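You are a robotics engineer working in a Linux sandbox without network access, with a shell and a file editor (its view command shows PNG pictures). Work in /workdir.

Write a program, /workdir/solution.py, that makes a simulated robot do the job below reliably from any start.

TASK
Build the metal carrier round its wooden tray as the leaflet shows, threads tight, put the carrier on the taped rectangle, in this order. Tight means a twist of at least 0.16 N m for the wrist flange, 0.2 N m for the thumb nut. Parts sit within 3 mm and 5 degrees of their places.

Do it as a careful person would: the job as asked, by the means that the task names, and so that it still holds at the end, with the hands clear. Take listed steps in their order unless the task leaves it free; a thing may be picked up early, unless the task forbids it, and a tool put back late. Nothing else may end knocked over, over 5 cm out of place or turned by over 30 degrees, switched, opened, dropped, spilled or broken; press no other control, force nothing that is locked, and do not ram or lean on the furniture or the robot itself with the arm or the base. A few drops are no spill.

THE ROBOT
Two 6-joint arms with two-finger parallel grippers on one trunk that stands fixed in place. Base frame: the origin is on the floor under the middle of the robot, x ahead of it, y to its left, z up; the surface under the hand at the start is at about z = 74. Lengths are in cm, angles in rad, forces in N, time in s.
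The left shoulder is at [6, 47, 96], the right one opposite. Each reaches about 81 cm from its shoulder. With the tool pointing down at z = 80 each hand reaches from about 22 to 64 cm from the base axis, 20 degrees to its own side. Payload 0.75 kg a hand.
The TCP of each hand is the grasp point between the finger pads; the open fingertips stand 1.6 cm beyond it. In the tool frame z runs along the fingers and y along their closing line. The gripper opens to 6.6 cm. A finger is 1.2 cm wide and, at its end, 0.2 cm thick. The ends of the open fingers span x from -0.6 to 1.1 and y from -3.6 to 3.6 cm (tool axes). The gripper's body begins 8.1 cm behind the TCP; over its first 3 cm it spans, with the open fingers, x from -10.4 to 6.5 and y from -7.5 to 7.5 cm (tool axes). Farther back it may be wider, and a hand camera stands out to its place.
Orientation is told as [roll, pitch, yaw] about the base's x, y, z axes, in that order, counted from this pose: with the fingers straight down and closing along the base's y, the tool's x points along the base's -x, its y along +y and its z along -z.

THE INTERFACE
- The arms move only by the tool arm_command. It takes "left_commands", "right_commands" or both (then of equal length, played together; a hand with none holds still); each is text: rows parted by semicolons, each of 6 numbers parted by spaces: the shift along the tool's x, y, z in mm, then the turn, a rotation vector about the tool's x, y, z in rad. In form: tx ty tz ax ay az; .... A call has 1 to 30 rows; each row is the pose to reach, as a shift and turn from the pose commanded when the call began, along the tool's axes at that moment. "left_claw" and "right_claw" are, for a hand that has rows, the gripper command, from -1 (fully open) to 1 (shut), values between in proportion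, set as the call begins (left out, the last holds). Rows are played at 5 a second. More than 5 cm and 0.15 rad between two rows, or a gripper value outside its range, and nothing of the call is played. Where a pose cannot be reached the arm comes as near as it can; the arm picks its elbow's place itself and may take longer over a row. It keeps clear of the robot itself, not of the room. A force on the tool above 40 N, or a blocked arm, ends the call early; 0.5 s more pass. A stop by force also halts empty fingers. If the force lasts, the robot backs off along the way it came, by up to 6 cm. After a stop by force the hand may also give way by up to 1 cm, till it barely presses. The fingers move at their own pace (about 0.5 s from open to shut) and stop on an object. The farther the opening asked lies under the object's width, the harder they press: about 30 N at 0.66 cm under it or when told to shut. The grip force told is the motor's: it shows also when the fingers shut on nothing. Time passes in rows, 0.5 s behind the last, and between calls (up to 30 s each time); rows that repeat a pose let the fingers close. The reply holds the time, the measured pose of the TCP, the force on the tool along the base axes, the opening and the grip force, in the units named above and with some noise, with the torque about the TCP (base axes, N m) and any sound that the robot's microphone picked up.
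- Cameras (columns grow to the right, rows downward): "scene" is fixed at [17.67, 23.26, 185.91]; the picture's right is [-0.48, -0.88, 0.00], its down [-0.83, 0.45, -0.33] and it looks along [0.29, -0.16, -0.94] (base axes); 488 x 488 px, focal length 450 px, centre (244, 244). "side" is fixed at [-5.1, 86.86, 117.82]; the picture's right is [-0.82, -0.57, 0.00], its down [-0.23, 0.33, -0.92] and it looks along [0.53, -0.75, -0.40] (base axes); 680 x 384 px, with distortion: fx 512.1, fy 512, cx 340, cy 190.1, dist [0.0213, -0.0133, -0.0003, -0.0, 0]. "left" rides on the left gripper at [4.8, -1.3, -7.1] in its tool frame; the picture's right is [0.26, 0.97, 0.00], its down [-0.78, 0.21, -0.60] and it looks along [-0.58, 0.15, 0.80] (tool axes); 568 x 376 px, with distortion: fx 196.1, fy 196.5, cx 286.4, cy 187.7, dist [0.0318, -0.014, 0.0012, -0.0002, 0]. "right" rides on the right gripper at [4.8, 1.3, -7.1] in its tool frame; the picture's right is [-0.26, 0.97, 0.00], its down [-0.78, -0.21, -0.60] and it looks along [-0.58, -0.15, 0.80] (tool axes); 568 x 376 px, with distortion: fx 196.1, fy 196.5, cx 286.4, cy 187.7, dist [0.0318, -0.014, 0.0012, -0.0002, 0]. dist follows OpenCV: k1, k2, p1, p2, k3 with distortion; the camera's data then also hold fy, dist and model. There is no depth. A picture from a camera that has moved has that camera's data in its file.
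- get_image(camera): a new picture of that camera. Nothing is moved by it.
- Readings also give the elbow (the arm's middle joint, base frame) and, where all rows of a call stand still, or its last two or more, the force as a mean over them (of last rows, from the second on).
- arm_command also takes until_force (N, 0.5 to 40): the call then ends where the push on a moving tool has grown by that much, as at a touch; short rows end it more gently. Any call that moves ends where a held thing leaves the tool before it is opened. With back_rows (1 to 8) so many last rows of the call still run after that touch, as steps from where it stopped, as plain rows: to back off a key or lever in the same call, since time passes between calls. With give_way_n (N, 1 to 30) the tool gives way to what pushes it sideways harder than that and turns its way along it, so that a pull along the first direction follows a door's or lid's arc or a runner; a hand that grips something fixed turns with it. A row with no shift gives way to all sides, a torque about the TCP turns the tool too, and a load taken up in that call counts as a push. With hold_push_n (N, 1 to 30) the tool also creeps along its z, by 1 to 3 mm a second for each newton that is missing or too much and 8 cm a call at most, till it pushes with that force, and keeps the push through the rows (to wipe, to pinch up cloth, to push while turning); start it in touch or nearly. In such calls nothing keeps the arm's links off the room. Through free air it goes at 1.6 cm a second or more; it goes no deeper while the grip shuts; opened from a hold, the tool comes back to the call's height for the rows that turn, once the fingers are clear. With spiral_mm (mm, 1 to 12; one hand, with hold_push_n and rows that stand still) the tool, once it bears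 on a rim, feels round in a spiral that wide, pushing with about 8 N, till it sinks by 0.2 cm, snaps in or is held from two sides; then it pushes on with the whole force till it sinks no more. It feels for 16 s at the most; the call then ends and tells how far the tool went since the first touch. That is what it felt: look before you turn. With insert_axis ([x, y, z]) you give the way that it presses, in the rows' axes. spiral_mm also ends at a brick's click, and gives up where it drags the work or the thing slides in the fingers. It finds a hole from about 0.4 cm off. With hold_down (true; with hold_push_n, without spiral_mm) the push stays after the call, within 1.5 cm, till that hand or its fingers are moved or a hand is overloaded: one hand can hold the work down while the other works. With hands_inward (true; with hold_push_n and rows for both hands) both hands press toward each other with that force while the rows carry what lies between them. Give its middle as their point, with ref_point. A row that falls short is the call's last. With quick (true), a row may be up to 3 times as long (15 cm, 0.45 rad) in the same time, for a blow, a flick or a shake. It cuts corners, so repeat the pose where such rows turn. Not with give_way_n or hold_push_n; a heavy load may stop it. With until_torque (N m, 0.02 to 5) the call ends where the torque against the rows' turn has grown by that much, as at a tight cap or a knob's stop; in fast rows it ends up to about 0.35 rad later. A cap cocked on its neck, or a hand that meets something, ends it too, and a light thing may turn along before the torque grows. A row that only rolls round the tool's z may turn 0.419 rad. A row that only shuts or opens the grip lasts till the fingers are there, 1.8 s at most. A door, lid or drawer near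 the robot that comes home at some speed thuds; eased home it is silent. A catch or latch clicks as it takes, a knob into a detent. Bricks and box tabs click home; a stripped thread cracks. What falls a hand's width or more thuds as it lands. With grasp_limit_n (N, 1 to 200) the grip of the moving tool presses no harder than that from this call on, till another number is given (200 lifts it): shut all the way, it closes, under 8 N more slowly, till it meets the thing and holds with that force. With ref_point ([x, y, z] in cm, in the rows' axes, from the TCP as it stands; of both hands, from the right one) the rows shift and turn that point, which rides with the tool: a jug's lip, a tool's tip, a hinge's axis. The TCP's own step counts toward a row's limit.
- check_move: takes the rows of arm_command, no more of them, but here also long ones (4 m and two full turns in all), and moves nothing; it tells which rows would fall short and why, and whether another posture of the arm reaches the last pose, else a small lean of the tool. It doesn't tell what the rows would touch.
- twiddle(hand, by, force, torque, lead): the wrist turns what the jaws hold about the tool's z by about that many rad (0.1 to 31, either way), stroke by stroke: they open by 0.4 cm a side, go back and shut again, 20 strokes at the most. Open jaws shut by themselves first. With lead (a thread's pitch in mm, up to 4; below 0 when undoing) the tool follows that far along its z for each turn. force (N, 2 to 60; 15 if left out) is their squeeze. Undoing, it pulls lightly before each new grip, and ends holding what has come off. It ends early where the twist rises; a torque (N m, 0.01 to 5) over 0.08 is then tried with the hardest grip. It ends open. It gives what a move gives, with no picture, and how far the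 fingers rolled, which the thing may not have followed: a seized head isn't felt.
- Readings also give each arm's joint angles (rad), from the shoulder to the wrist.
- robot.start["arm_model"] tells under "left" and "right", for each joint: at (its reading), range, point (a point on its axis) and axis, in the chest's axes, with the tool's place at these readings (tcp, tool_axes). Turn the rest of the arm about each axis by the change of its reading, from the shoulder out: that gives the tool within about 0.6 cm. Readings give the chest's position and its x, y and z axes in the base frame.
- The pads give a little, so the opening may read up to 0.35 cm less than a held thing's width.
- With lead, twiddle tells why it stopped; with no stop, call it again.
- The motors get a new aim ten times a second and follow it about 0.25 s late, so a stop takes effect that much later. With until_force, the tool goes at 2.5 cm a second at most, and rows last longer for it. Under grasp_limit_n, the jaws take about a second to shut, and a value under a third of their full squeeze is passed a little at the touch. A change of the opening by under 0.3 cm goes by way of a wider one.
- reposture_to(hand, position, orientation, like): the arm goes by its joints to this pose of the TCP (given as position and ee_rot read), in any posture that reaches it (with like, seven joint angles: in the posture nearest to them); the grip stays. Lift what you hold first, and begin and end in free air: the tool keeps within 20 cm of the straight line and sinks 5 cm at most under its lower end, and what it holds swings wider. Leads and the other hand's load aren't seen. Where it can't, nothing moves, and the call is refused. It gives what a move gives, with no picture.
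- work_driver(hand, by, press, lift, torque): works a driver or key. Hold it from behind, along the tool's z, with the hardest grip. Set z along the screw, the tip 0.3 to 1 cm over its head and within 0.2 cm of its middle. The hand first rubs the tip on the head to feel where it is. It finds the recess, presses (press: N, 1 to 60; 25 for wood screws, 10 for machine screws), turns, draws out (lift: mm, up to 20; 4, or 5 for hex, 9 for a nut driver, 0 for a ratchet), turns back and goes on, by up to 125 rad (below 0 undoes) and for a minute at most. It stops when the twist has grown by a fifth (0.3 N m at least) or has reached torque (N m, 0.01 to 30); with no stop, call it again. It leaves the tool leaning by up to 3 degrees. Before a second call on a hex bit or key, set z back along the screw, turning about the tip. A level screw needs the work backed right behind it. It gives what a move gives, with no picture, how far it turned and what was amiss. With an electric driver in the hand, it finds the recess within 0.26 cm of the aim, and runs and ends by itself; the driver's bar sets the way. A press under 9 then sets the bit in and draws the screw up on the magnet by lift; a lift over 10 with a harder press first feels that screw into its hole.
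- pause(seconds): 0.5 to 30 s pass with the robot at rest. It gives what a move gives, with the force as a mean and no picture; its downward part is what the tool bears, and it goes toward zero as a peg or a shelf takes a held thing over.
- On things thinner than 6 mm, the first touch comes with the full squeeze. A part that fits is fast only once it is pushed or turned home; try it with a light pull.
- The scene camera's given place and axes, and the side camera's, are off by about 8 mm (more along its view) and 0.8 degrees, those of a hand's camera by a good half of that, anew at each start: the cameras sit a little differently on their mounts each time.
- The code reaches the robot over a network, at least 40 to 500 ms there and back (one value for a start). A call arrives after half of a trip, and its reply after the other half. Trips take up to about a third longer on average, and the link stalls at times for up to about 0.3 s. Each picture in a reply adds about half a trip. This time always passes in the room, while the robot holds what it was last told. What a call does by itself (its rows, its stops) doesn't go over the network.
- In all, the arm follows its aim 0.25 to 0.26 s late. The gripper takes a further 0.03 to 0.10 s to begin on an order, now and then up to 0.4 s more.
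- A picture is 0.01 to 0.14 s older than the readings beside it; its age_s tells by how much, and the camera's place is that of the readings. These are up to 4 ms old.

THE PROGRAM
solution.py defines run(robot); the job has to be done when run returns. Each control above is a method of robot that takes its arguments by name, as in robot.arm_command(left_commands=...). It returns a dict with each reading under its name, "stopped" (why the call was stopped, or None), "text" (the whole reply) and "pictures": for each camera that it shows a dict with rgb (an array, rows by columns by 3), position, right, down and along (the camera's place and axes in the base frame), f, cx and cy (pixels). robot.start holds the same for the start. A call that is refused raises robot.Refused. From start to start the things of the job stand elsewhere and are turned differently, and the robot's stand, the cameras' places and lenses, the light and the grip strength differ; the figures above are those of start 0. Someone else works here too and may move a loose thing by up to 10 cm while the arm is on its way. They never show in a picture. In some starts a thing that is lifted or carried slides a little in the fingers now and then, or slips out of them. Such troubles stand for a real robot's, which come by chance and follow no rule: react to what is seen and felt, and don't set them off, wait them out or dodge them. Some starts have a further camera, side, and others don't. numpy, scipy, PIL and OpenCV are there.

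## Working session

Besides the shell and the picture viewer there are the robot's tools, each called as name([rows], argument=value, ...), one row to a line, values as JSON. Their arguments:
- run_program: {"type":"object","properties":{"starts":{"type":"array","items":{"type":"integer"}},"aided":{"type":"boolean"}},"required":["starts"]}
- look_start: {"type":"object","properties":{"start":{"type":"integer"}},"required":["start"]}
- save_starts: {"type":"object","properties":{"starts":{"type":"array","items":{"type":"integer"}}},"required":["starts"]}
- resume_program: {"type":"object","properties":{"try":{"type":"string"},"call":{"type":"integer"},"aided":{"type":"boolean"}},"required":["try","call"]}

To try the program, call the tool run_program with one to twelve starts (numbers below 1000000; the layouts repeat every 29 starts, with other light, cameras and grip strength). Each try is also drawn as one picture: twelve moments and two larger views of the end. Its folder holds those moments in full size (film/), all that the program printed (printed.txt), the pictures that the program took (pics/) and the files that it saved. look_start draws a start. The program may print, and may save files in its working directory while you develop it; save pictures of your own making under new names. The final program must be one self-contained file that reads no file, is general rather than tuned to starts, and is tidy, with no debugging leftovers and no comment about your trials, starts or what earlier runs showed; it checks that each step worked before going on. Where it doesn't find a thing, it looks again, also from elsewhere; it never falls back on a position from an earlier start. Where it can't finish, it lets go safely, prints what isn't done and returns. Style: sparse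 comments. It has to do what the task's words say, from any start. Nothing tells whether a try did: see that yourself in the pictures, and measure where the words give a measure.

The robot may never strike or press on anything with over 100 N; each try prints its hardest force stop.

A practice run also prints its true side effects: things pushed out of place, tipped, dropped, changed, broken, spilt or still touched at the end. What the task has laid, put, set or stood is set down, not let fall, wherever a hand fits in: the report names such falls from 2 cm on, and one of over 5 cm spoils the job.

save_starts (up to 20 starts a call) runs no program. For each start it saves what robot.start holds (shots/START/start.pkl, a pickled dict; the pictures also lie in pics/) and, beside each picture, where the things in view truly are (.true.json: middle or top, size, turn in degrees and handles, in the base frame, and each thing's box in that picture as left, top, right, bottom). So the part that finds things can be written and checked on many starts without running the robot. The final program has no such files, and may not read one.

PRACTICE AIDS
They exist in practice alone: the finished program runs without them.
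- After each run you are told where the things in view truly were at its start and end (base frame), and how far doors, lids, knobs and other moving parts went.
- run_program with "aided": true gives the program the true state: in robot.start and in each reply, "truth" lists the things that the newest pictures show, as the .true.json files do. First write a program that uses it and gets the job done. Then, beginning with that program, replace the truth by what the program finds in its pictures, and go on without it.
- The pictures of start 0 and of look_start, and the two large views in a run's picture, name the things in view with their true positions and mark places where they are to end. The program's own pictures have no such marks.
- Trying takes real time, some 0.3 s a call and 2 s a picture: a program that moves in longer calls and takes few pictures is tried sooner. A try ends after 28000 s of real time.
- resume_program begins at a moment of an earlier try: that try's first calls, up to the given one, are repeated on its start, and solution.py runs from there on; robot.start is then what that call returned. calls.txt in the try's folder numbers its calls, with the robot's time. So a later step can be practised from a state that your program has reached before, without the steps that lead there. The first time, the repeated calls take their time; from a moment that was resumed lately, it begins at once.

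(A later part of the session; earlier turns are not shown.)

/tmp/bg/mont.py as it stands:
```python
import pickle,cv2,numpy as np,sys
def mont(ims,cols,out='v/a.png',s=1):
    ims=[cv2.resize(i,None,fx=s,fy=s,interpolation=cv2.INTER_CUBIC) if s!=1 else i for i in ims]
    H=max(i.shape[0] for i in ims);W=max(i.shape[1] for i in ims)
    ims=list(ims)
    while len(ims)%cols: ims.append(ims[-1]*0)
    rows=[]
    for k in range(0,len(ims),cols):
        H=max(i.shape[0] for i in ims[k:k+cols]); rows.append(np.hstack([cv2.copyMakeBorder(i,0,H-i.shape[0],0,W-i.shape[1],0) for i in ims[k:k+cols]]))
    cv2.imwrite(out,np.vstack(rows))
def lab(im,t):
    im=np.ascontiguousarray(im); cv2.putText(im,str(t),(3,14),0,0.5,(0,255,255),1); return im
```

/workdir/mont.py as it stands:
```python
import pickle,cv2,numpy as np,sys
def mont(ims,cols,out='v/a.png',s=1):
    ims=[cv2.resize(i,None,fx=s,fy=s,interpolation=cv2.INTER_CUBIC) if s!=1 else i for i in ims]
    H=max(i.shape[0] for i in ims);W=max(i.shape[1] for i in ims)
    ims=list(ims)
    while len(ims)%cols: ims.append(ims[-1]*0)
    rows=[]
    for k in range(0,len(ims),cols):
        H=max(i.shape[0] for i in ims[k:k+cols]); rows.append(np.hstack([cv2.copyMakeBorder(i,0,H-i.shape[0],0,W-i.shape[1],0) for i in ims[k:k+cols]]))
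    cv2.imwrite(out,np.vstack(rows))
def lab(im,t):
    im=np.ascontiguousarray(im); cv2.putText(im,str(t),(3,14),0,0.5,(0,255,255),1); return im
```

View /workdir/v/f101.png

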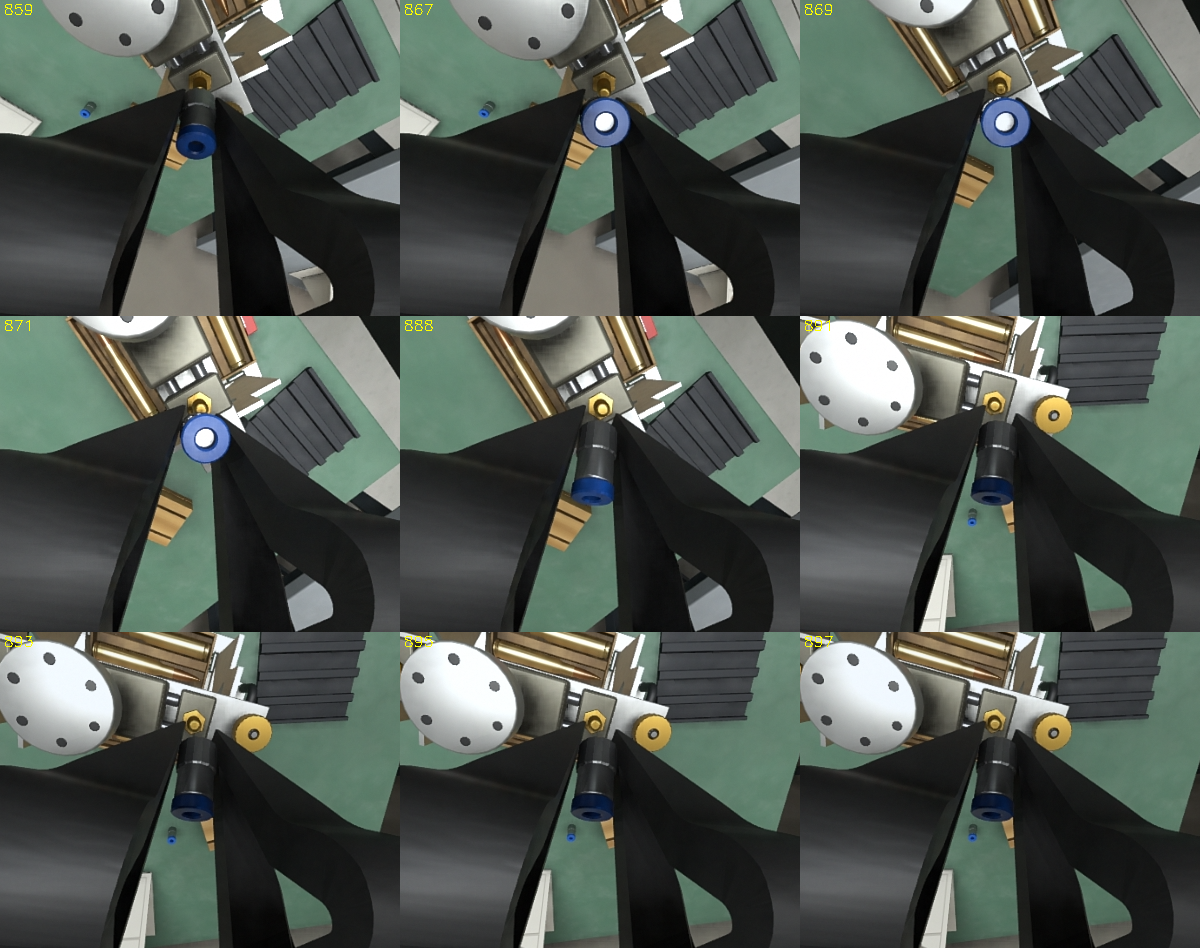

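View /workdir/v/f104.png

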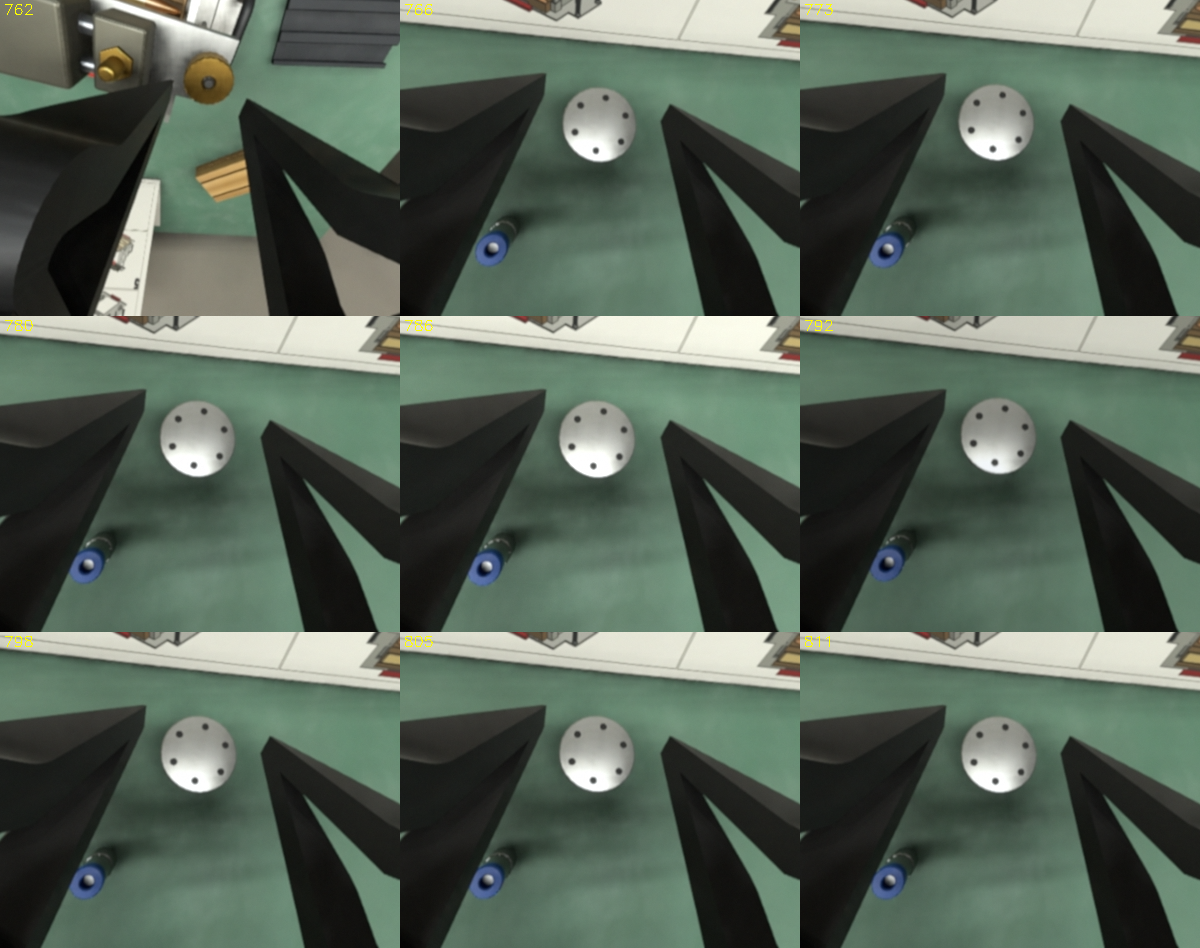

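```bash
cd /workdir; cat src/g_plan.py; sed -n 1,241p src/f_arm.py
```

```text
# ---------------------------------------------------------------- keeping clear

def box_gaps(boxes, centres, radii):
    """The least gap between balls (last two axes) and boxes given as (rotations, middles, half sizes)."""
    R, middle, half = boxes
    flat_centres = centres.reshape(-1, 3)
    lo, hi = flat_centres.min(0) - 7, flat_centres.max(0) + 7
    extent = (np.abs(R) @ half[..., None])[..., 0]
    near = np.all((middle + extent > lo) & (middle - extent < hi), 1)
    if not near.any():
        return np.full(centres.shape[:-2], 9.0)
    R, middle, half = (a[near].astype(np.float32) for a in boxes)
    local = flat_centres.astype(np.float32) @ R.transpose(1, 2, 0).reshape(3, -1)
    d = np.abs(local.reshape(-1, 3, len(R)) - np.einsum("bi,bij->jb", middle, R)) - half.T
    gap = np.sqrt(np.square(np.maximum(d, 0)).sum(1)) + np.minimum(d.max(1), 0)
    return (gap.min(1).reshape(centres.shape[:-1]) - radii).min(-1)


def boxes_of(placed):
    """The boxes of (shape, pose) pairs."""
    placed = [(s.boxes, T) for s, T in placed if len(s.boxes)]
    return (np.concatenate([np.zeros((0, 3, 3))] + [np.tile(T.R, (len(b), 1, 1)) for b, T in placed]),
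            np.concatenate([np.zeros((0, 3))] + [T(b[:, 0]) for b, T in placed]),
            np.concatenate([np.zeros((0, 3))] + [b[:, 1] for b, T in placed]))


def arm_balls(hand, q, width, load=()):
    """Centres and radii of the balls that cover forearm, hand and load at these joint angles."""
    balls = np.vstack([hand_balls(hand, round(width, 1)), *load])
    tool, _, points = chain(hand, q)
    elbow, wrist = points[..., 2:3, :], points[..., 3:4, :]
    fore = wrist + vec(0.15, 0.35, 0.55, 0.8)[:, None] * (elbow - wrist)
    return np.concatenate([tool(balls[:, :3]), fore], -2), np.r_[balls[:, 3], [3.6] * 4]


def stand_shape():
    S = Shape()
    S.bulk((-30, 17.5), (-65, 65), (40, 84))
    for s in SIDES:
        S.bulk((-4, 15), (s * 37, s * 57), (84, 100))
    return S


def route(hand, start, goal, room, margin):
    """Joint angles to go by from start to goal; room(q) gives the gap to everything."""
    weights = vec(50, 50, 35, 14, 18, 9)
    ends = np.array([start, goal])
    tools = chain(hand, ends)[0][:, None]
    shafts = joints(hand, tools.shifted(np.arange(0, 15, 1.5)[:, None] * EZ))
    gaps = room(shafts.reshape(-1, 6)).reshape(2, -1)
    open_up = np.minimum.accumulate(gaps, 1) > np.minimum(gaps[:, :1], margin) - 0.2
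    shafts, tight = shafts[open_up], gaps[open_up] - 0.2

    def clear(q):
        away = norm((q[:, None] - shafts) * weights, axis=2)
        return room(q) >= np.minimum((tight + slope * away).min(1), margin * min(1, 0.6 + 5 * slope))

    def run(a, b):
        return np.linspace(a, b, 3 + int(norm((b - a) * weights) / 1.6))

    steps = np.r_[grid([0], [0], (2, 5, 9, 13, 17, 21, 26)), grid((-9, 0, 9), (-9, 0, 9), (1.5, 10, 20))]
    ladder = Pose(tools.p + steps @ Rz(tools.yaw[:, 0]).swapaxes(1, 2), tools.R)
    ladder = joints(hand, ladder[stretch(hand, ladder) < 58.5])
    ladder = ladder[np.all((ladder > LOW) & (ladder < HIGH), 1)]
    for count, wide, slope in ((0, 0, 0.15), (20, 0.6, 0.15), (50, 1.0, 0.08), *[(150, 1.4, 0.03)] * 3):
        nodes = start + np.clip(rng.uniform(-0.35, 1.35, (count, 1)), 0, 1) * (goal - start)
        d = wide * rng.normal(size=(count, 6)) * (0.15, 0.3, 0.2, 0.1, 0.08, 0.3) * rng.uniform(0.2, 1.3, (count, 1))
        d[:, 1] = -np.abs(d[:, 1])
        d[:, 4] -= (d[:, 1] + d[:, 2]) * np.cos(nodes[:, 3])
        nodes = np.r_[ladder, np.clip(nodes + d, np.minimum(LOW + 0.1, ends.min(0)), np.maximum(HIGH - 0.1, ends.max(0)))]
        nodes = np.r_[ends, nodes[clear(nodes)]] if count else ends
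        cost, good = norm((nodes[:, None] - nodes) * weights, axis=2) + 5, set()
        for _ in range(2 + 5 * count):
            before = dijkstra(cost, indices=1, return_predecessors=True)[1]
            if before[0] < 0:
                break
            path = [0]
            while path[-1] != 1:
                path.append(before[path[-1]])
            for a, b in zip(path, path[1:]):
                if (a, b) not in good and not clear(run(nodes[a], nodes[b])).all():
                    near = np.exp(-np.square(norm((nodes[[a, b], None] - nodes) * weights, axis=2) / 10))
                    cost += 6 * (np.outer(*near) + np.outer(*near[::-1])) * (cost > 0)
                    cost[a, b] = cost[b, a] = 0
                    break
                good.add((a, b))
            else:
                return [run(nodes[a], nodes[b]) for a, b in zip(path, path[1:])]
    return None


# ---------------------------------------------------------------- the arms

LOW = vec(-1.7, -1.2, 0.55, -1.6, 0.14, -2.93)
HIGH = vec(1.9, 1.205, 2.7, 1.6, 1.95, 2.93)
OPEN, HEAVY, STRENGTH = 6.6, 2.0, 1.85
STIFFNESS = vec(np.inf, 16000, 40000, np.inf, 5000, np.inf)
SUBSETS = grid(*[(0, 1)] * 6)[1:]


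class Arm(Eye):
    """An arm with its hand camera; x[:6] are the errors of its joint readings."""
    DOUBT = vec(0.012, 0.012, 0.015, 0.05, 0.05, 0.08, 0.4, 0.45, 0.45, 0.006, 0.006, 0.006)

    def __init__(self, robot, name):
        at = vec(4.805, SIGN[name] * 1.272, -7.087)
        super().__init__(name, Pose(at, Rz(np.arctan2(at[1], at[0])) @ Ry(-0.6393) @ Rz(PI / 2)))
        self.robot, self.snapped, self.biases = robot, False, [np.zeros(6)]
        self.read(robot.start)
        self.biases = []
        self.angles_of(View(robot.start["pictures"].get(name) or robot.get_image(camera=name)["pictures"][name]))
        self.load, self.stick, self.unsure = 0.0, np.zeros(6), spread(*[0] * 6, 0.0005, 0.002, *[0.001] * 4)
        self.guess_aim(chain(name, self.q + self.lead(self.q, 0))[0], 0.15)

    def read(self, reply):
        roll, pitch, yaw = reply[self.name + "_ee_rot"]
        self.raw = Pose(reply[self.name + "_position"], Rz(yaw) @ Ry(pitch) @ Rx(roll) @ DOWN)
        self.told = self.raw.nudged(np.median(self.biases, 0))
        self.q, self.width = joints(self.name, self.told), reply[self.name + "_gripper_width"]
        self.reply, self.squeeze = reply, reply[self.name + "_finger_force"]
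        self.twist = -self.told.R[:, 2] @ reply[self.name + "_moment"]
        sounds = reply.get("heard") or ""
        self.snapped = (self.snapped or "snap" in sounds or "click" in sounds) and "pop" not in sounds

    def angles_of(self, view):
        """The joint readings behind a picture. The tool's pose is read with a bias that the camera's place lacks."""
        self.told = view.told @ self.mount.inv
        self.q = joints(self.name, self.told)
        self.biases = self.biases[-20:] + [self.told.minus(self.raw)]
        return self.q

    def camera(self, q):
        tool, axes, points = chain(self.name, q + self.x[:6])
        cam = tool @ self.mount.nudged(self.x[6:])
        return cam, np.c_[np.c_[np.cross(axes, cam.p - points), axes].T, both(tool.R)]

    @property
    def angles(self):
        return self.q + self.x[:6]

    @property
    def pose(self):
        return chain(self.name, self.angles)[0]

    def radius(self, T):
        return norm((T.p - SHOULDER[self.name])[..., :2], axis=-1)

    def strain(self, T, load=0.0):
        """How awkward these tool poses are for the arm; infinite where it cannot take them."""
        q = joints(self.name, T) - self.x[:6]
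        reach = stretch(self.name, T)
        reach = np.maximum(reach, np.sqrt(UPPER ** 2 + FORE ** 2 + 2 * UPPER * FORE * np.cos(q[..., 2] - CRANK)))
        cost = (np.maximum(reach - 52, 0) / 4) ** 2 + 2 * np.maximum(reach - 57, 0) ** 2 + 0.5 * q[..., 3] ** 2
        cost += (np.maximum(0.6 - q[..., 4], 0) / 0.35) ** 2 + (np.maximum(np.abs(q[..., 5]) - 2.4, 0) / 0.6) ** 2
        cost += (np.maximum(q[..., 1] - 1.13, 0) / 0.03) ** 2
        if load > HEAVY:
            cost += (np.maximum(self.burden(q)[..., 1] + 0.09 - STRENGTH, 0) / 0.06) ** 2
        return np.where(np.all((q > LOW) & (q < HIGH), -1) & (reach < 59.3), cost, np.inf)

    def burden(self, q):
        """What the arm's own weight puts on each joint."""
        tool, _, points = chain(self.name, q)
        out = Rz(SIGN[self.name] * q[..., 0])[..., :1]
        levers = (np.stack([points[..., 2, :], points[..., 3, :], tool.p], -2) - SHOULDER[self.name]) @ out
        return levers[..., 0] @ np.array([(0, 0.016, -0.04, 0, 0, 0), (0, 0.016, 0.052, 0, -0.1, 0),
                                          (0, 0.009, -0.012, 0, 0.1, 0)])

    def lead(self, q, way):
        """By how much the aims must lead the joints, against weight and friction, to move them that way."""
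        (tool, axes, points), loads = chain(self.name, q), self.burden(q)
        sag = vec(0, 0.6, -3, 0, 0, 0) - vec(0, 16, 2.6, 0, 1.6, 0) * loads
        stick = vec(2.4, 8.7, 4.5, 3, 4, 2.8) + vec(0, 7, 2.3, 0, 0, 0) * loads
        bend = self.load * np.cross(axes, tool.p[..., None, :] - points)[..., 2] / STIFFNESS
        return (sag + way * stick) / 1000 + way * self.stick + bend

    def guess_aim(self, aim, doubt):
        """The readings do not tell the pose last commanded, so it is estimated along with the friction."""
        self.aim = aim
        self.unsure[:6], self.unsure[:, :6] = 0, 0
        self.unsure[:6, :6] = spread(*[doubt] * 3, *[doubt / 40] * 3)

    def learn(self):
        """Takes in where the joints that moved last have stopped, with nothing in the tool's way."""
        q, way = joints(self.name, self.aim), self.way
        tool, axes, points = chain(self.name, q)
        back = np.linalg.inv(np.c_[np.cross(axes, tool.p - points), axes].T)
        H, moved = np.c_[-back, np.diag(way)], way != 0
        S = (H @ self.unsure @ H.T + back @ spread(*[0.07] * 3, *[0.0025] * 3) @ back.T + 2e-6 * np.eye(6))[moved][:, moved]
        miss = (q - self.lead(self.q, way) - self.q)[moved]
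        surprise = miss @ np.linalg.solve(S, miss)
        if surprise > 30:
            self.unsure[:6, :6] += spread(*[0.05] * 3, *[0.001] * 3)
        gain = self.unsure @ H[moved].T @ np.linalg.inv(S) / max(1, surprise / 30)
        step = gain @ miss
        self.aim, self.stick = self.aim.nudged(step[:6]), self.stick + step[6:]
        self.unsure = self.unsure - gain @ H[moved] @ self.unsure + spread(*[0.005] * 3, *[1e-4] * 3, *[1e-5] * 6)

    def play(self, aims, opening=None, **options):
        """Sends aims, as the motors read them; tells whether all of them were played."""
        if opening is not None:
            options[self.name + "_claw"] = float(np.clip(1 - 2 * opening / OPEN, -1, 1))
        for i in range(0, len(aims.p), 30):
            rel, end = self.aim.inv @ aims[i:i + 30], aims[i:i + 30][-1]
            turns = log(rel.R)
            turns -= 2 * PI * unit(turns) * (np.cumsum(norm(np.diff(turns, axis=0, prepend=0), axis=1) > PI) % 2)[:, None]
            rows = ";".join(" ".join(f"{v:.5f}" for v in row) for row in np.c_[10 * rel.p, turns])
            self.read(self.robot.arm_command(**{self.name + "_commands": rows}, **options))
            if "now the measured" in self.reply["text"]:
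                self.guess_aim(self.told, 0.1)
                return False
            if self.reply["stopped"] or "out of reach" in self.reply["text"]:
                self.guess_aim(self.told, 0.5)
                return False
            carry = np.eye(12)
            carry[:6, :6] = lever(end.p - self.aim.p)
            self.aim, self.unsure = end, carry @ self.unsure @ carry.T
        return True

    def follow(self, legs, step=3.2, free=True, **options):
        """Goes along runs of joint angles; free says that the tool meets nothing on the way."""
        rows, last = [], joints(self.name, self.aim)
        for leg in legs:
            way = np.diff(leg, axis=0)
            way = np.sign(way) * (np.abs(way) * len(way) > 0.0008)
            q = leg - self.x[:6]
            aims = np.r_[[last], q + self.lead(q, np.r_[way[:1], way])]
            aims[:, 1], aims[:, 2] = np.minimum(aims[:, 1], 1.215), np.maximum(aims[:, 2], 0.5)
            T = chain(self.name, aims)[0]
            d = T[1:].minus(T[:-1])
            most = np.r_[3.2, np.full(len(way), step)]
            pace = np.max([norm(d[:, :3], axis=1) / most, norm(d[:, 3:], axis=1) / np.minimum(0.135, 0.07 * most),
                           np.abs(np.diff(aims[:, :3], axis=0)).max(1) / np.minimum(0.1, 0.035 * most)], 0)
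            s = np.r_[0, np.cumsum(pace + 1e-9)]
            n = int(s[-1]) + 1
            marks = np.linspace(0, s[-1], n + 1)[1:]
            if n > 2:
                marks = np.interp(np.r_[np.arange(0.5, n), n], np.arange(n + 1), np.r_[0, marks])
            rows += [[np.interp(m, s, column) for column in aims.T] for m in marks]
            last = aims[-1]
        before = self.angles
        done = self.play(chain(self.name, np.array(rows + rows[-1:]))[0], **options)
        far = np.abs(leg[-1] - leg[-8:][0]) > 0.004
        self.way = way[-1] * far * done * ((self.angles - before) * way[-1] > 0.003 if len(legs) == 1 else 1)
        if free:
            self.learn()
        return done

    def straight(self, goal, start=None):
        start = start or self.pose
        d = goal.minus(start)
        count = 2 + int(norm(d[:3]) / 0.4 + norm(d[3:]) / 0.03)
        return joints(self.name, start.nudged(np.linspace(0, 1, count)[:, None] * d))

    def line(self, goal, step=1.5, **options):
        if stretch(self.name, goal) > 60:
            raise Trouble(f"the {self.name} arm does not reach far enough")
        return self.follow([self.straight(goal)], step, **options)

    def rise(self, height, step=0.8):
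        """Goes straight up, and inward as far as the arm's length and strength demand."""
        goal, most = self.pose.shifted(height * EZ), STRENGTH + 0.08 if self.load > HEAVY else np.inf
        while stretch(self.name, goal) > 59.5 or self.burden(joints(self.name, goal))[1] > most:
            goal = goal.shifted(0.1 * unit((SHOULDER[self.name] - goal.p) * (1, 1, 0)))
        return self.line(goal, step, free=False)

    def settle(self, goal, points=(TIP,), within=0.07, height=0.15, tries=5, hover=0.0, lean=0.02):
        """Brings points of the tool to where the goal has them, by as few joints as will do.

        With hover it stays that much higher, so that a dip takes the points there.
        """
        urge = np.zeros(6)
        for i in range(tries + 1):
            q = self.angles
            tool, axes, hubs = chain(self.name, q)
            shifts = np.r_[np.cross(axes[:, None], tool(points) - hubs[:, None]), [tool(points) - goal(points)]]
            up = shifts[..., 2].mean(1)
            A = np.c_[shifts[..., :2].reshape(7, -1) / within, np.r_[axes, [tool.minus(goal)[3:]]] / lean]
            A = np.c_[A - bool(hover) * np.outer(up / up[1], A[1]), (up - hover * (np.arange(7) == 6)) / height]
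            slope, miss = A[:6], A[6]
            if np.abs(miss).max() < 1:
                return True
            if i < tries:
                some = SUBSETS[:, :, None] * slope
                steps = -np.linalg.solve(some @ some.swapaxes(1, 2) + 400 * np.eye(6), some @ miss[:, None])[..., 0]
                left, scatter = np.abs(miss + steps @ slope), SUBSETS @ np.square(0.002 * norm(slope, axis=1))
                step = steps[np.argmin(scatter + np.square(left).sum(1) + 100 * np.maximum(left.max(1) - 0.8, 0))]
                self.follow([np.array([q, q + step + urge * np.sign(step)])], 1.5)
                urge = np.minimum(urge + 0.001, 0.004) * ((self.angles - q) * step < 0.25 * step ** 2)
        return False

    def dip(self, z, step=0.3):
        """Goes up or down to a height by the shoulder alone; friction holds the other joints."""
        q, swing = self.angles, (self.pose.p[2] - z) / self.radius(self.pose)
        return self.follow([np.array([q, q + swing * np.eye(6)[1]])], step, free=swing < 0)

    def rest(self, rows=2, opening=None, **options):
        """Lets each joint rest in the middle of its friction."""
        aim = chain(self.name, self.q + self.lead(self.q, 0))[0]
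        d = aim.minus(self.aim)
        n = 1 + int(norm(d[:3]) / 3 + norm(d[3:]) / 0.1)
        return self.play(self.aim.nudged(np.minimum(np.arange(1, n + rows) / n, 1)[:, None] * d), opening, **options)

    def jaws(self, opening, rows=3, **options):
        return self.rest(rows, opening, **options)

    def bear(self, load):
        """Takes a change of the weight in the hand into account."""
        self.load = load
        self.unsure[:3, :3] += spread(0.02, 0.02, 0.08)

    def press(self, force):
        """Pushes straight down with about that force."""
        self.load -= force
        self.follow([np.array([self.angles, self.angles + (0, 0.001, 0.001, 0, 0, 0)])], free=False)
        self.load += force

    def sway(self, turns):
        """Swings the aim about the wrist by these small turns, a row for each."""
        wrist = Pose(self.aim.p - WRIST * self.aim.R[:, 2])
        return self.play(wrist @ Pose(R=exp(turns)) @ wrist.inv @ self.aim)

    @property
    def spun(self):
        return SIGN[self.name] * self.q[5]

    def roll(self, angle, step=0.4, still=2, about=0.0, **options):
        """Turns the tool about its own axis, or one that lies so far beside it along the pads."""
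        n = 1 + int(abs(angle) / step)
        turns = Pose(about * EX, Rz(angle * np.minimum(np.arange(1, n + 1 + still) / n, 1)))
        return self.play(self.aim @ turns @ Pose(-about * EX), **options)
```

```bash
cd /workdir; cat dry.py; grep -n "    def " src/h_bench.py | cut -c1-120 | tr '\n' ';' | sed 's/    def //g' | cut -c1-3000
```

```text
# kinematic dry run of the planners on the true layouts
from dev import *
import lay,ba,traceback
from lay import layout,panel,put,uv
def dry(s,verbose=False,jitter=0,seed=0):
    st=start(s%40); L=layout(s) if s<1000 else __import__('gen').synth(s); log_=[]; rs=np.random.default_rng(s); jitter=s>=1000 and s%2
    class R: start=st; Refused=ValueError
    B=Job(R()); rect=L['rectangle'][0]; x,y=rect.p[:2]
    e=rs.uniform(0,1.3); B.table=vec((x-15.3+e,y-31),(x+55.5,y-31),(x+55.5,y+97),(x-15.3+e,y+97))
    cnt={}
    for t in B.things:
        if t.name in L:
            T=L[t.name][cnt.get(t.name,0)]; cnt[t.name]=cnt.get(t.name,0)+1
            if t.name=='pad' and T.R[1,0]>0: T=T@Pose(R=Rz(PI))
            t.stand(T)
    B.leaflet.stand(flat(x+36,y+30,0))
    if jitter:
        t=B.loose()[rs.integers(6)]; sp=B.free_spots(t); d=norm(sp.p-t.pose.p,axis=1); sp=sp[(d<10)&(d>4)]
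        if len(sp.p): t.stand(sp[rs.integers(len(sp.p))])
    stat=dict(rows=0,maxs=0)
    for a in B.arms:
        a.cov=a.cov*1e-3
        a.learn=lambda:None
        def play(aims,opening=None,a=a,**o):
            stat['rows']+=len(aims.p)+2.5; a.aim=aims[-1]
            if opening is not None: a.width=opening if opening>0 else a.pending; a.squeeze=30*(opening==0)
            return True
        def follow(legs,step=3.2,free=True,a=a,f=a.follow,**o):
            assert all(np.isfinite(l).all() for l in legs); f(legs,step,False); a.q=legs[-1][-1]; stat['maxs']=max(stat['maxs'],stretch(a.name,chain(a.name,np.vstack(legs))[0]).max()); return True
        a.play=play; a.follow=follow
    def come_to(arm,thing,grip,f=B.come_to):
        arm.pending=grip.width; R=grip.held.R
        log_.append('%s:%s%s%s'%(arm.name[0].upper(),thing.name[:4],'/%d'%round(np.degrees(np.arcsin(R[2,0]))) if abs(R[2,0])>.01 else '','s%d'%round(np.degrees(grip.skew))+('e%.0f'%abs(grip.pose(grip.pad)[1])) if grip.skew and thing.name!='carrier' else '')+'(%.0f)'%grip.cost); f(arm,thing,grip)
    B.come_to=come_to; B.picture=lambda e:None; B.spot=B.measure=lambda *a,**k:True; B.review=lambda:None; B.loaded=lambda:True; B.confirm=lambda *a:True
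    B.screw=lambda *a:None; B.tighten=lambda seat:seat is B.stud and B.carrier.stand(B.carrier.pose@Pose(R=Rz(-rs.uniform(0,.55)**2))); B.click=lambda a,s:setattr(a,"snapped",True) or True; B.prepare=lambda:None; B.feel=lambda *a:None
    shots=[]; trails=[]
    def snap(n):
        im=panel(rect,[(t.name,t.pose) for t in B.placed()],'%d %s'%(s,n))
        for T in trails: put(im,*T,col=(0,0,255),fill=False)
        trails.clear(); shots.append(im)
    def sd(arm,target,f=B.set_down): trails.append((B.holding(arm).name,target)); f(arm,target)
    B.set_down=sd
    def drag(path,side=0,within=.6,f=B.drag):
        f(path,side,within)
        if within>.5: B.carrier.stand(B.carrier.pose.nudged(rs.normal(size=6)*(.3,.3,0,0,0,.03)))
    B.drag=drag
    def rec(tr):
        log_.append('!'+str(tr)+' at(%.0f,%.0f,%.0f)'%(*B.carrier.pose.p[:2],np.degrees(B.carrier.pose.yaw)))
        if sum(l[0]=='!' for l in log_)>3: raise RuntimeError(str(tr))
    B.recover=rec
    t0=time.process_time()
    try:
        for n,f in B.steps():
            f(); log_.append('|')
            if n=='room for building': log_.append('S2(%.0f,%.0f,%.0f)'%(*B.carrier.pose.p[:2],np.degrees(B.carrier.pose.yaw)))
            if n in('room for building','the couplers'): snap(n)
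    except Exception as e:
        log_.append('FAIL '+n+' '+repr(e)); snap('fail')
        if not isinstance(e,(Trouble,RuntimeError)) or verbose: traceback.print_exc()
    print(s,'cpu %.0f t %.0f maxs %.1f'%(time.process_time()-t0,stat['rows']*.2,stat['maxs']),' '.join(log_).replace('| |','|'),flush=True)
    return shots,B
if __name__=='__main__':
    from multiprocessing import Pool
    S=[i for a in sys.argv[1:] for i in range(int(a.split('-')[0]),int(a.split('-')[-1])+1)] or range(29)
    def one(s): return dry(s,len(S)==1)[0][-2:]
    with Pool(2) as P: out=P.map(one,S,1)
    mont([i for o in out for i in (o+o)[:2]],4 if len(S)<15 else 6,'v/a.png',1 if len(S)<15 else .8)
14:__init__(self, robot):;21:    make(name, shape, period, count=1, weight=0.3, side=0.0):;44:placed(self, *but):;47:loose(self):;50:stray(self, thing):;54:supposing(self, *built):;65:picture(self, eye):;70:screens(self, view, cam, pose, radius, *but):;83:fit(self, view, thing, pose, cov, whole=False):;103:record(self, view, mark, fit):;109:places(self, view, thing, near, step):;122:candidates(self, view, thing, near):;141:resting(self, thing):;155:    lay(rows):;164:lying(self, view, thing, near):;166:    promise(poses):;188:doubles(self, view, thing, poses):;197:nestled(self, view, thing):;208:shows_cartridge(self, view, fit, ease=0.0):;212:credible(self, view, thing, fit, nested, ease):;223:hunt(self, view, thing, ease=0.0, near=None):;253:spot(self, view, thing, wide=(1, 5), least=0.15, whole=False):;291:measure(self, views, thing, near=None):;301:spot_fingers(self, view):;310:other(self, arm):;313:room(self, arm, *but, width=None):;329:    gaps(q):;337:margin(self, arm):;341:draw_in(self, arm, most):;351:go(self, arm, goal, step=3.2):;365:travel(self, arm, goal):;370:holding(self, arm):;373:check_hold(self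, arm):;380:best(self, arm, poses, cost, gap):;392:way(self, arm, poses):;395:vantages(self, arm, point, near, far, count=1500, slant=0.3):;403:park(self, arm, turn=0):;418:outline(self, view):;428:inland(self, xy):;433:missing(self):;436:survey(self):;448:calibrate(self, arm, views=7):;475:approach(self, point, near, far, arms, slant=0.3, rate=lambda sights: 4 * (1 - unit(sights)[:, 2])):;491:look(self, point, near=16, far=26):;497:confirm(self, thing, ease=0.0):;509:dismiss(self, thing):;514:search(self, thing):;525:find(self, thing):;
```

```bash
cd /workdir; sed -n '250,300p;310,400p' src/h_bench.py; grep -n "def hand_balls" -A32 src/*.py | cut -d- -f3- | cut -c1-150; grep -n "def head_shape" -A28 src/c_parts.py | cut -d- -f2-; cat dev.py
```

```text
            self.record(view, thing.mark, fit)
        return True

    def spot(self, view, thing, wide=(1, 5), least=0.15, whole=False):
        """Fits a thing that should be about where it was, and moves it there; None where it does not show."""
        if thing.base is None:
            known = thing.mark.cov
            loose = spread(0.25, 0.25, 0.004, 0.0004, 0.0004, (0.06 if thing.side else 0.02) if thing.period else 0.0002)
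        else:
            known, loose = np.zeros((6, 6)), turned(thing.play, thing.base.pose.R)
        held, fit = thing.base in self.arms, None
        enough = 0.68 if thing is self.tray and thing.mark and thing.last is None else 0.55  # its grooves look alike
        for k in wide:
            guess, cov, again = thing.pose, known + k * k * loose, k > wide[0]
            if again and held:
                swing = lever(thing.rel.p - thing.base.grip.pad)
                guess, cov = guess.shifted(-0.6 * EZ), 2 * loose + turned(swing @ SLIDING @ swing.T, thing.base.pose.R)
            elif again and not thing.side:
                cov = cov + spread(0, 0, 0.2, 0.008, 0.008, 0)
            new = self.fit(view, thing, guess, cov, whole)
            if new.part < max(least, 0.12 * again):
                break
            hue = max(new.tint, 0.45 * (thing is self.carrier))
            if new.share > (fit.share + 0.05 if fit else enough) and new.share + 0.4 * hue > 0.85 and new.off < 5:
                fit = new
                if again and held:
                    thing.home = thing.base.pose.inv @ fit.pose
                if not held and (fit.share > 0.7 or not whole):
                    break
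        if fit is None:
            return None
        if thing.base is None:
            d = fit.pose.minus(thing.pose) * (1, 1, 0, 0, 0, thing.period > 0)
            if d @ np.linalg.solve(known + fit.doubt + spread(0.07, 0.07, 1, 1, 1, 0.006), d) > 25:
                thing.stand(fit.pose)
            self.record(view, thing.mark, fit)
            reconcile([thing], [view], [(view, thing, fit)])
        else:
            thing.put(fit.pose)
        return fit

    def measure(self, views, thing, near=None):
        """Measures a thing anew, along with what it rides on and with another stack near it."""
        stack = list(dict.fromkeys((near.stack if near else []) + thing.stack))
        fits = [(view, t, self.spot(view, t, (1.5, 4) if t.base else (1, 5), 0.015)) for view in views for t in stack]
        fits = [triple for triple in fits if triple[2]]
        reconcile(stack, views, fits)
        for some in ([thing], (near or thing).stack):
            if all(t not in some for _, t, _ in fits):
                raise Unseen(some[-1])

    def other(self, arm):
        return next(a for a in self.arms if a is not arm)

    def room(self, arm, *but, width=None):
        """A function of joint angles: the gap between the arm and everything but these things.

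        With a width it is for an empty hand opened so far, and the other arm is taken to be out of the way.
        """
        boxes = boxes_of([(self.stand, Pose())] + [(t.shape, t.pose) for t in self.placed(arm, *but)])
        balls = []
        if width is None:
            width = arm.width
            balls = [np.c_[(arm.pose.inv @ t.pose)(t.shape.balls()[:, :3]), t.shape.balls()[:, 3]]
                     for t in self.placed() if t.on(arm)]
            centres, radii = arm_balls(self.other(arm).name, self.other(arm).angles, OPEN)
            big = radii > 1.2
            cubes = np.tile(I3, (big.sum(), 1, 1)), centres[big], radii[big, None] + 2 * np.ones(3)
            boxes = [np.concatenate(pair) for pair in zip(boxes, cubes)]

        def gaps(q):
            out = [np.zeros(0)]
            for i in range(0, len(q), 24):
                centres, radii = arm_balls(arm.name, q[i:i + 24], width, balls)
                out.append(np.minimum(box_gaps(boxes, centres, radii), (centres[..., 2] - radii).min(-1) - TABLE))
            return np.concatenate(out)
        return gaps

    def margin(self, arm):
        J = arm.camera(arm.q)[1][:3]
        return 1.5 + min(3.5, 2 * np.sqrt(np.trace(J @ arm.cov @ J.T)))

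    def draw_in(self, arm, most):
        """Brings a heavy load nearer to the shoulder, which is too weak to raise it from afar."""
        if arm.load > HEAVY and arm.burden(arm.angles)[1] > most:
            far, bearing = grid(np.arange(1, 10), np.linspace(-1.2, 1.2, 9)).T
            poses = arm.pose.shifted(far[:, None] * (Rz(bearing) @ unit((SHOULDER[arm.name] - arm.pose.p) * (1, 1, 0))))
            q, room = joints(arm.name, poses), self.room(arm)
            free = np.minimum.accumulate(room(q).reshape(9, -1)).ravel() > min(1.2, room(arm.angles[None])[0] - 0.1)
            if free.any():
                arm.line(poses[free][np.argmin((np.maximum(arm.burden(q)[:, 1], most) + 0.003 * far)[free])], 0.8)

    def go(self, arm, goal, step=3.2):
        """Takes the tool to a pose by a free way."""
        self.parked.discard(arm)
        for i in range(3):
            self.draw_in(arm, STRENGTH - 0.05 * i)
            legs = route(arm.name, arm.angles, joints(arm.name, goal), self.room(arm), self.margin(arm))
            if legs is None:
                raise Trouble(f"the {arm.name} arm has no free way")
            if arm.follow(legs, step):
                return
            self.check_hold(arm)
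            step = 0.5 * step
        raise Trouble(f"the {arm.name} arm is held up")

    def travel(self, arm, goal):
        if self.other(arm) not in self.parked and not self.holding(self.other(arm)):
            self.park(self.other(arm))
        self.go(arm, goal, 2.4 if self.holding(arm) else 3.2)

    def holding(self, arm):
        return next((t for t in self.things if t.base is arm), None)

    def check_hold(self, arm):
        thing = self.holding(arm)
        if thing and (arm.width < 0.6 * arm.grip.width or arm.squeeze < 3):
            thing.lose()
            arm.bear(0)
            raise Trouble(f"the {thing.name} has slipped out")

    def best(self, arm, poses, cost, gap):
        """Index of the cheapest of the tool poses that the arm can take with that gap to everything, or None."""
        cost = cost + arm.strain(poses)
        order = np.argsort(cost)[:np.isfinite(cost).sum()]
        room = self.room(arm)
        for i in range(0, len(order), 24):
            some = order[i:i + 24]
            free = some[room(joints(arm.name, poses[some])) > gap]
            if len(free):
                return free[0]
        return None

    def way(self, arm, poses):
        return norm((joints(arm.name, poses) - arm.angles) * (1.5, 1.5, 1, 0.6, 0.6, 0.5), axis=-1)

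    def vantages(self, arm, point, near, far, count=1500, slant=0.3):
        """Tool poses from which the hand's camera has a point in plain view."""
        lean = rng.normal(size=(count, 3)) * (slant, slant, 0) * rng.uniform(0, 1.3, (count, 1))
        R = exp(lean) @ Rz(rng.uniform(-PI, PI, count)) @ DOWN
        sight = unit(np.c_[rng.uniform(-0.25, 0.25, count), rng.uniform(-0.55, -0.2, count), np.ones(count)])
        held = arm.mount(sight * rng.uniform(near, far, (count, 1)))
src/c_parts.py:244:def hand_balls(hand, width):
    """Balls that cover the hand in the tool's frame, with more to spare the farther back they lie."""
    out = []
    for back in (0.15, 0.55, 1.1, 1.8, 2.7, 3.9, 5.5, 7.3):
        r = 0.15 + 0.17 * back
        for s, x in itertools.product(SIDES, np.linspace(r - 0.04 - 0.375 * back, 0.89 + 0.2 * back - r, 3)):
            out.append((x, s * (width / 2 - 0.06 + 0.107 * back + r), 1.5 - back, r + 0.12 * max(back - 2, 0)))
    side = 1.3 * SIGN[hand]
    return np.r_[out, grid((-1.3, 1.3), np.linspace(-6, 6, 7), [-9.2], [2.2]), grid([0], (-2.5, 2.5), [-11.5], [3.6]),
                 grid((-8.7, -6, -3.5), (-1.2, 1.2), [-11.5], [2.9]), grid([0], [0], (-15, -18, -21), [3.9]),
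                 [(5.3, side, -8.3, 2.0), (3.6, side, -9.6, 2.2)]]
112:def head_shape(x=10.8, y=1.97, bar=0.68, hole=0.34, body_x=3.52, body_y=1.81, body=3.26, k0=4.49, k1=6.56, ky=1.63,
               kz=2.86, nut=0.71, nut_z=3.16, nipple=0.34, nipple_z=4.3, stud=0.3, stud_z=4.6):
    S = Shape()
    S.block((-x, x), (-y, y), (0, bar))
    S.block((-body_x, body_x), (-body_y, body_y), (bar, body))
    S.post(0, (body, stud_z), stud, ends=(0.5, 1))
    S.bulk((-x, x), (-y, y), (0, bar))
    S.bulk((-k1, k1), (-body_y, body_y), (0, body))
    for s in SIDES:
        S.ring((s * ROD, 0, bar), hole, 2)
        S.block((s * k0, s * k1), (-ky, ky), (bar, kz))
        S.post(s * NIPPLE, (nut_z, nipple_z), nipple)
        S.ring((s * NIPPLE, 0, nut_z), nut)
    for u in (-NIPPLE, 0, NIPPLE):
        S.bulk((u - 0.35, u + 0.35), (-0.35, 0.35), (body, stud_z))
    S.paint(grid((-NIPPLE, NIPPLE), [0], [nut_z + 0.3]), BRASS, 0.6)
    S.paint(grid((-9.5, -8, 8, 9.5), (-1.1, 1.1), [bar]), GREY, 1)
    S.paint(grid((-3, -1, 1, 3), (-1, 1), [body]), OTHER, 1)
    S.paint(np.r_[grid((-8, -3, 3, 8), (-4.5, 4.5), [0]), grid((-12.5, 12.5), [0], [0])], GROUND, 1)
    return S


def round_shape(r, z, colour):
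    S = Shape()
    S.bulk((-r, r), (-r, r), (0, z))
    S.paint(circle((0, 0, z), 0.6 * r, 6), colour, 2)
    S.paint(circle((0, 0, z), r + 0.9, 10), GROUND, 1)
    return S

import pickle,json,sys,glob,time
for _f in sorted(glob.glob('/workdir/src/[a-k]_*.py')): exec(compile(open(_f).read(),_f,'exec'))
from mont import mont,lab
np.set_printoptions(precision=3,suppress=True,linewidth=200)
def draw(view,items,s=3,crop=None,others=(),col=(0,0,255),gam=1):
    im=cv2.resize(view.rgb[:,:,::-1],None,fx=s,fy=s,interpolation=cv2.INTER_CUBIC); allv=[np.zeros((0,2))]
    if gam!=1: im=(255*(im/255.)**gam).astype(np.uint8)
    for sh,rel in items:
        E=visible(view,sh,rel,[(a,b,-0.02) for a,b in items if b is not rel]+list(others),px=3)
        uv=(view.project(rel(E[:,:3]))+.5)*s-.5; allv.append(uv)
        for u in uv: cv2.circle(im,(int(u[0]*8),int(u[1]*8)),5,col,-1,cv2.LINE_AA,3)
    if isinstance(crop,str):
        uv=np.vstack(allv); a=np.maximum(uv.min(0)-10*s,0).astype(int); b=(uv.max(0)+10*s).astype(int); im=im[a[1]:b[1],a[0]:b[0]]
    elif crop: im=im[crop[1]*s:crop[3]*s,crop[0]*s:crop[2]*s]
    return np.ascontiguousarray(im)
def rectify(view,rel,xr,yr,z,ppc=40,axes=(0,1,2),grid=True):
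    xs=np.arange(xr[0],xr[1],1/ppc); ys=np.arange(yr[1],yr[0],-1/ppc)
    P=np.zeros((len(ys),len(xs),3)); P[...,axes[0]]=xs; P[...,axes[1]]=ys[:,None]; P[...,axes[2]]=z
    uv=view.project(P@rel.R.T+rel.p).astype(np.float32)
    im=cv2.remap(np.ascontiguousarray(view.rgb[:,:,::-1]),uv[...,0],uv[...,1],cv2.INTER_CUBIC)
    if grid:
      for x in range(int(np.ceil(xr[0])),int(xr[1])+1):
        u=int(round((x-xr[0])*ppc)); cv2.putText(im,str(x),(u-6,12),0,.4,(0,255,255),1)
        for y in range(int(np.ceil(yr[0])),int(yr[1])+1):
            v=int(round((yr[1]-y)*ppc)); cv2.drawMarker(im,(u,v),(255,0,255),0,5)
      for y in range(int(np.ceil(yr[0])),int(yr[1])+1): cv2.putText(im,str(y),(0,int((yr[1]-y)*ppc)+4),0,.4,(0,255,255),1)
    return im
def tpose(t):
    T=flat(*t.get('centre',t.get('top'))[:2],np.radians(t['yaw']))
    return T@Pose((0,.7,0)) if t['name']=='carrier' else T
def start(s): return pickle.load(open(f'/workdir/shots/{s}/start.pkl','rb'))
```

```bash
cd /workdir; cat > p_.py <<'E'
import cv2,glob,json,numpy as np
from mont import *
fs=sorted(glob.glob('runs/024_start104/film/*'))[-2:]+sorted(glob.glob('runs/024_start107/film/*'))[-2:]
print(fs); mont([cv2.imread(f) for f in fs],4,'v/a.png',0.8)
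E
python p_.py; grep -E "^(17|20|14) " dry_all.txt | cut -c1-700
```

```text
['runs/024_start104/film/10_1307s.png', 'runs/024_start104/film/11_1530s.png', 'runs/024_start107/film/10_271s.png', 'runs/024_start107/film/11_303s.png']
14 cpu 15 t 712 maxs 56.1 | L:tray/30(1) | L:flan/15(0) R:carr/15(1) | S2(38,16,-116) L:cart/15(0) L:cart(0) L:cart/-15(0) L:cart(0) L:cart(0) | L:plat(1) L:plat/15(1) | R:head(0) L:head/-30(1) | R:nut(0) L:nut(0) R:nut/25(0) L:nut(0) | L:flan(0) | L:coup(0) L:coup/25(0) L:coup(0) | R:carr/30(2) |
17 cpu 16 t 751 maxs 57.8 | L:tray(0) | L:nut(0) L:carr/-15(2) | S2(46,24,65) L:cart(0) L:cart(0) L:cart/-15(0) L:cart(0) L:cart(0) | L:plat/30(2) L:plat/-30s12e2(9) | R:head/25(8) L:head/-15(0) | L:nut(0) R:nut/-15(0) L:nut(0) | L:flan/41(3) L:flan(0) | L:coup/-30(1) L:coup(0) L:coup/-15(1) L:coup(0) | R:carr(2) |
20 cpu 16 t 740 maxs 58.3 | L:tray/15(0) | L:nut(0) L:carr(1) L:coup/35(2) | S2(41,20,-104) L:cart(0) L:cart(0) L:cart/-15(0) L:cart(0) L:cart(0) | L:plat/15(1) L:plat/30(2) | R:head/-45(13) L:head/45(2) | L:nut(0) R:nut(0) L:nut(1) | L:flan/35(1) L:flan(0) | L:coup(0) L:coup/25(0) L:coup(0) | R:carr/15(1) |
```

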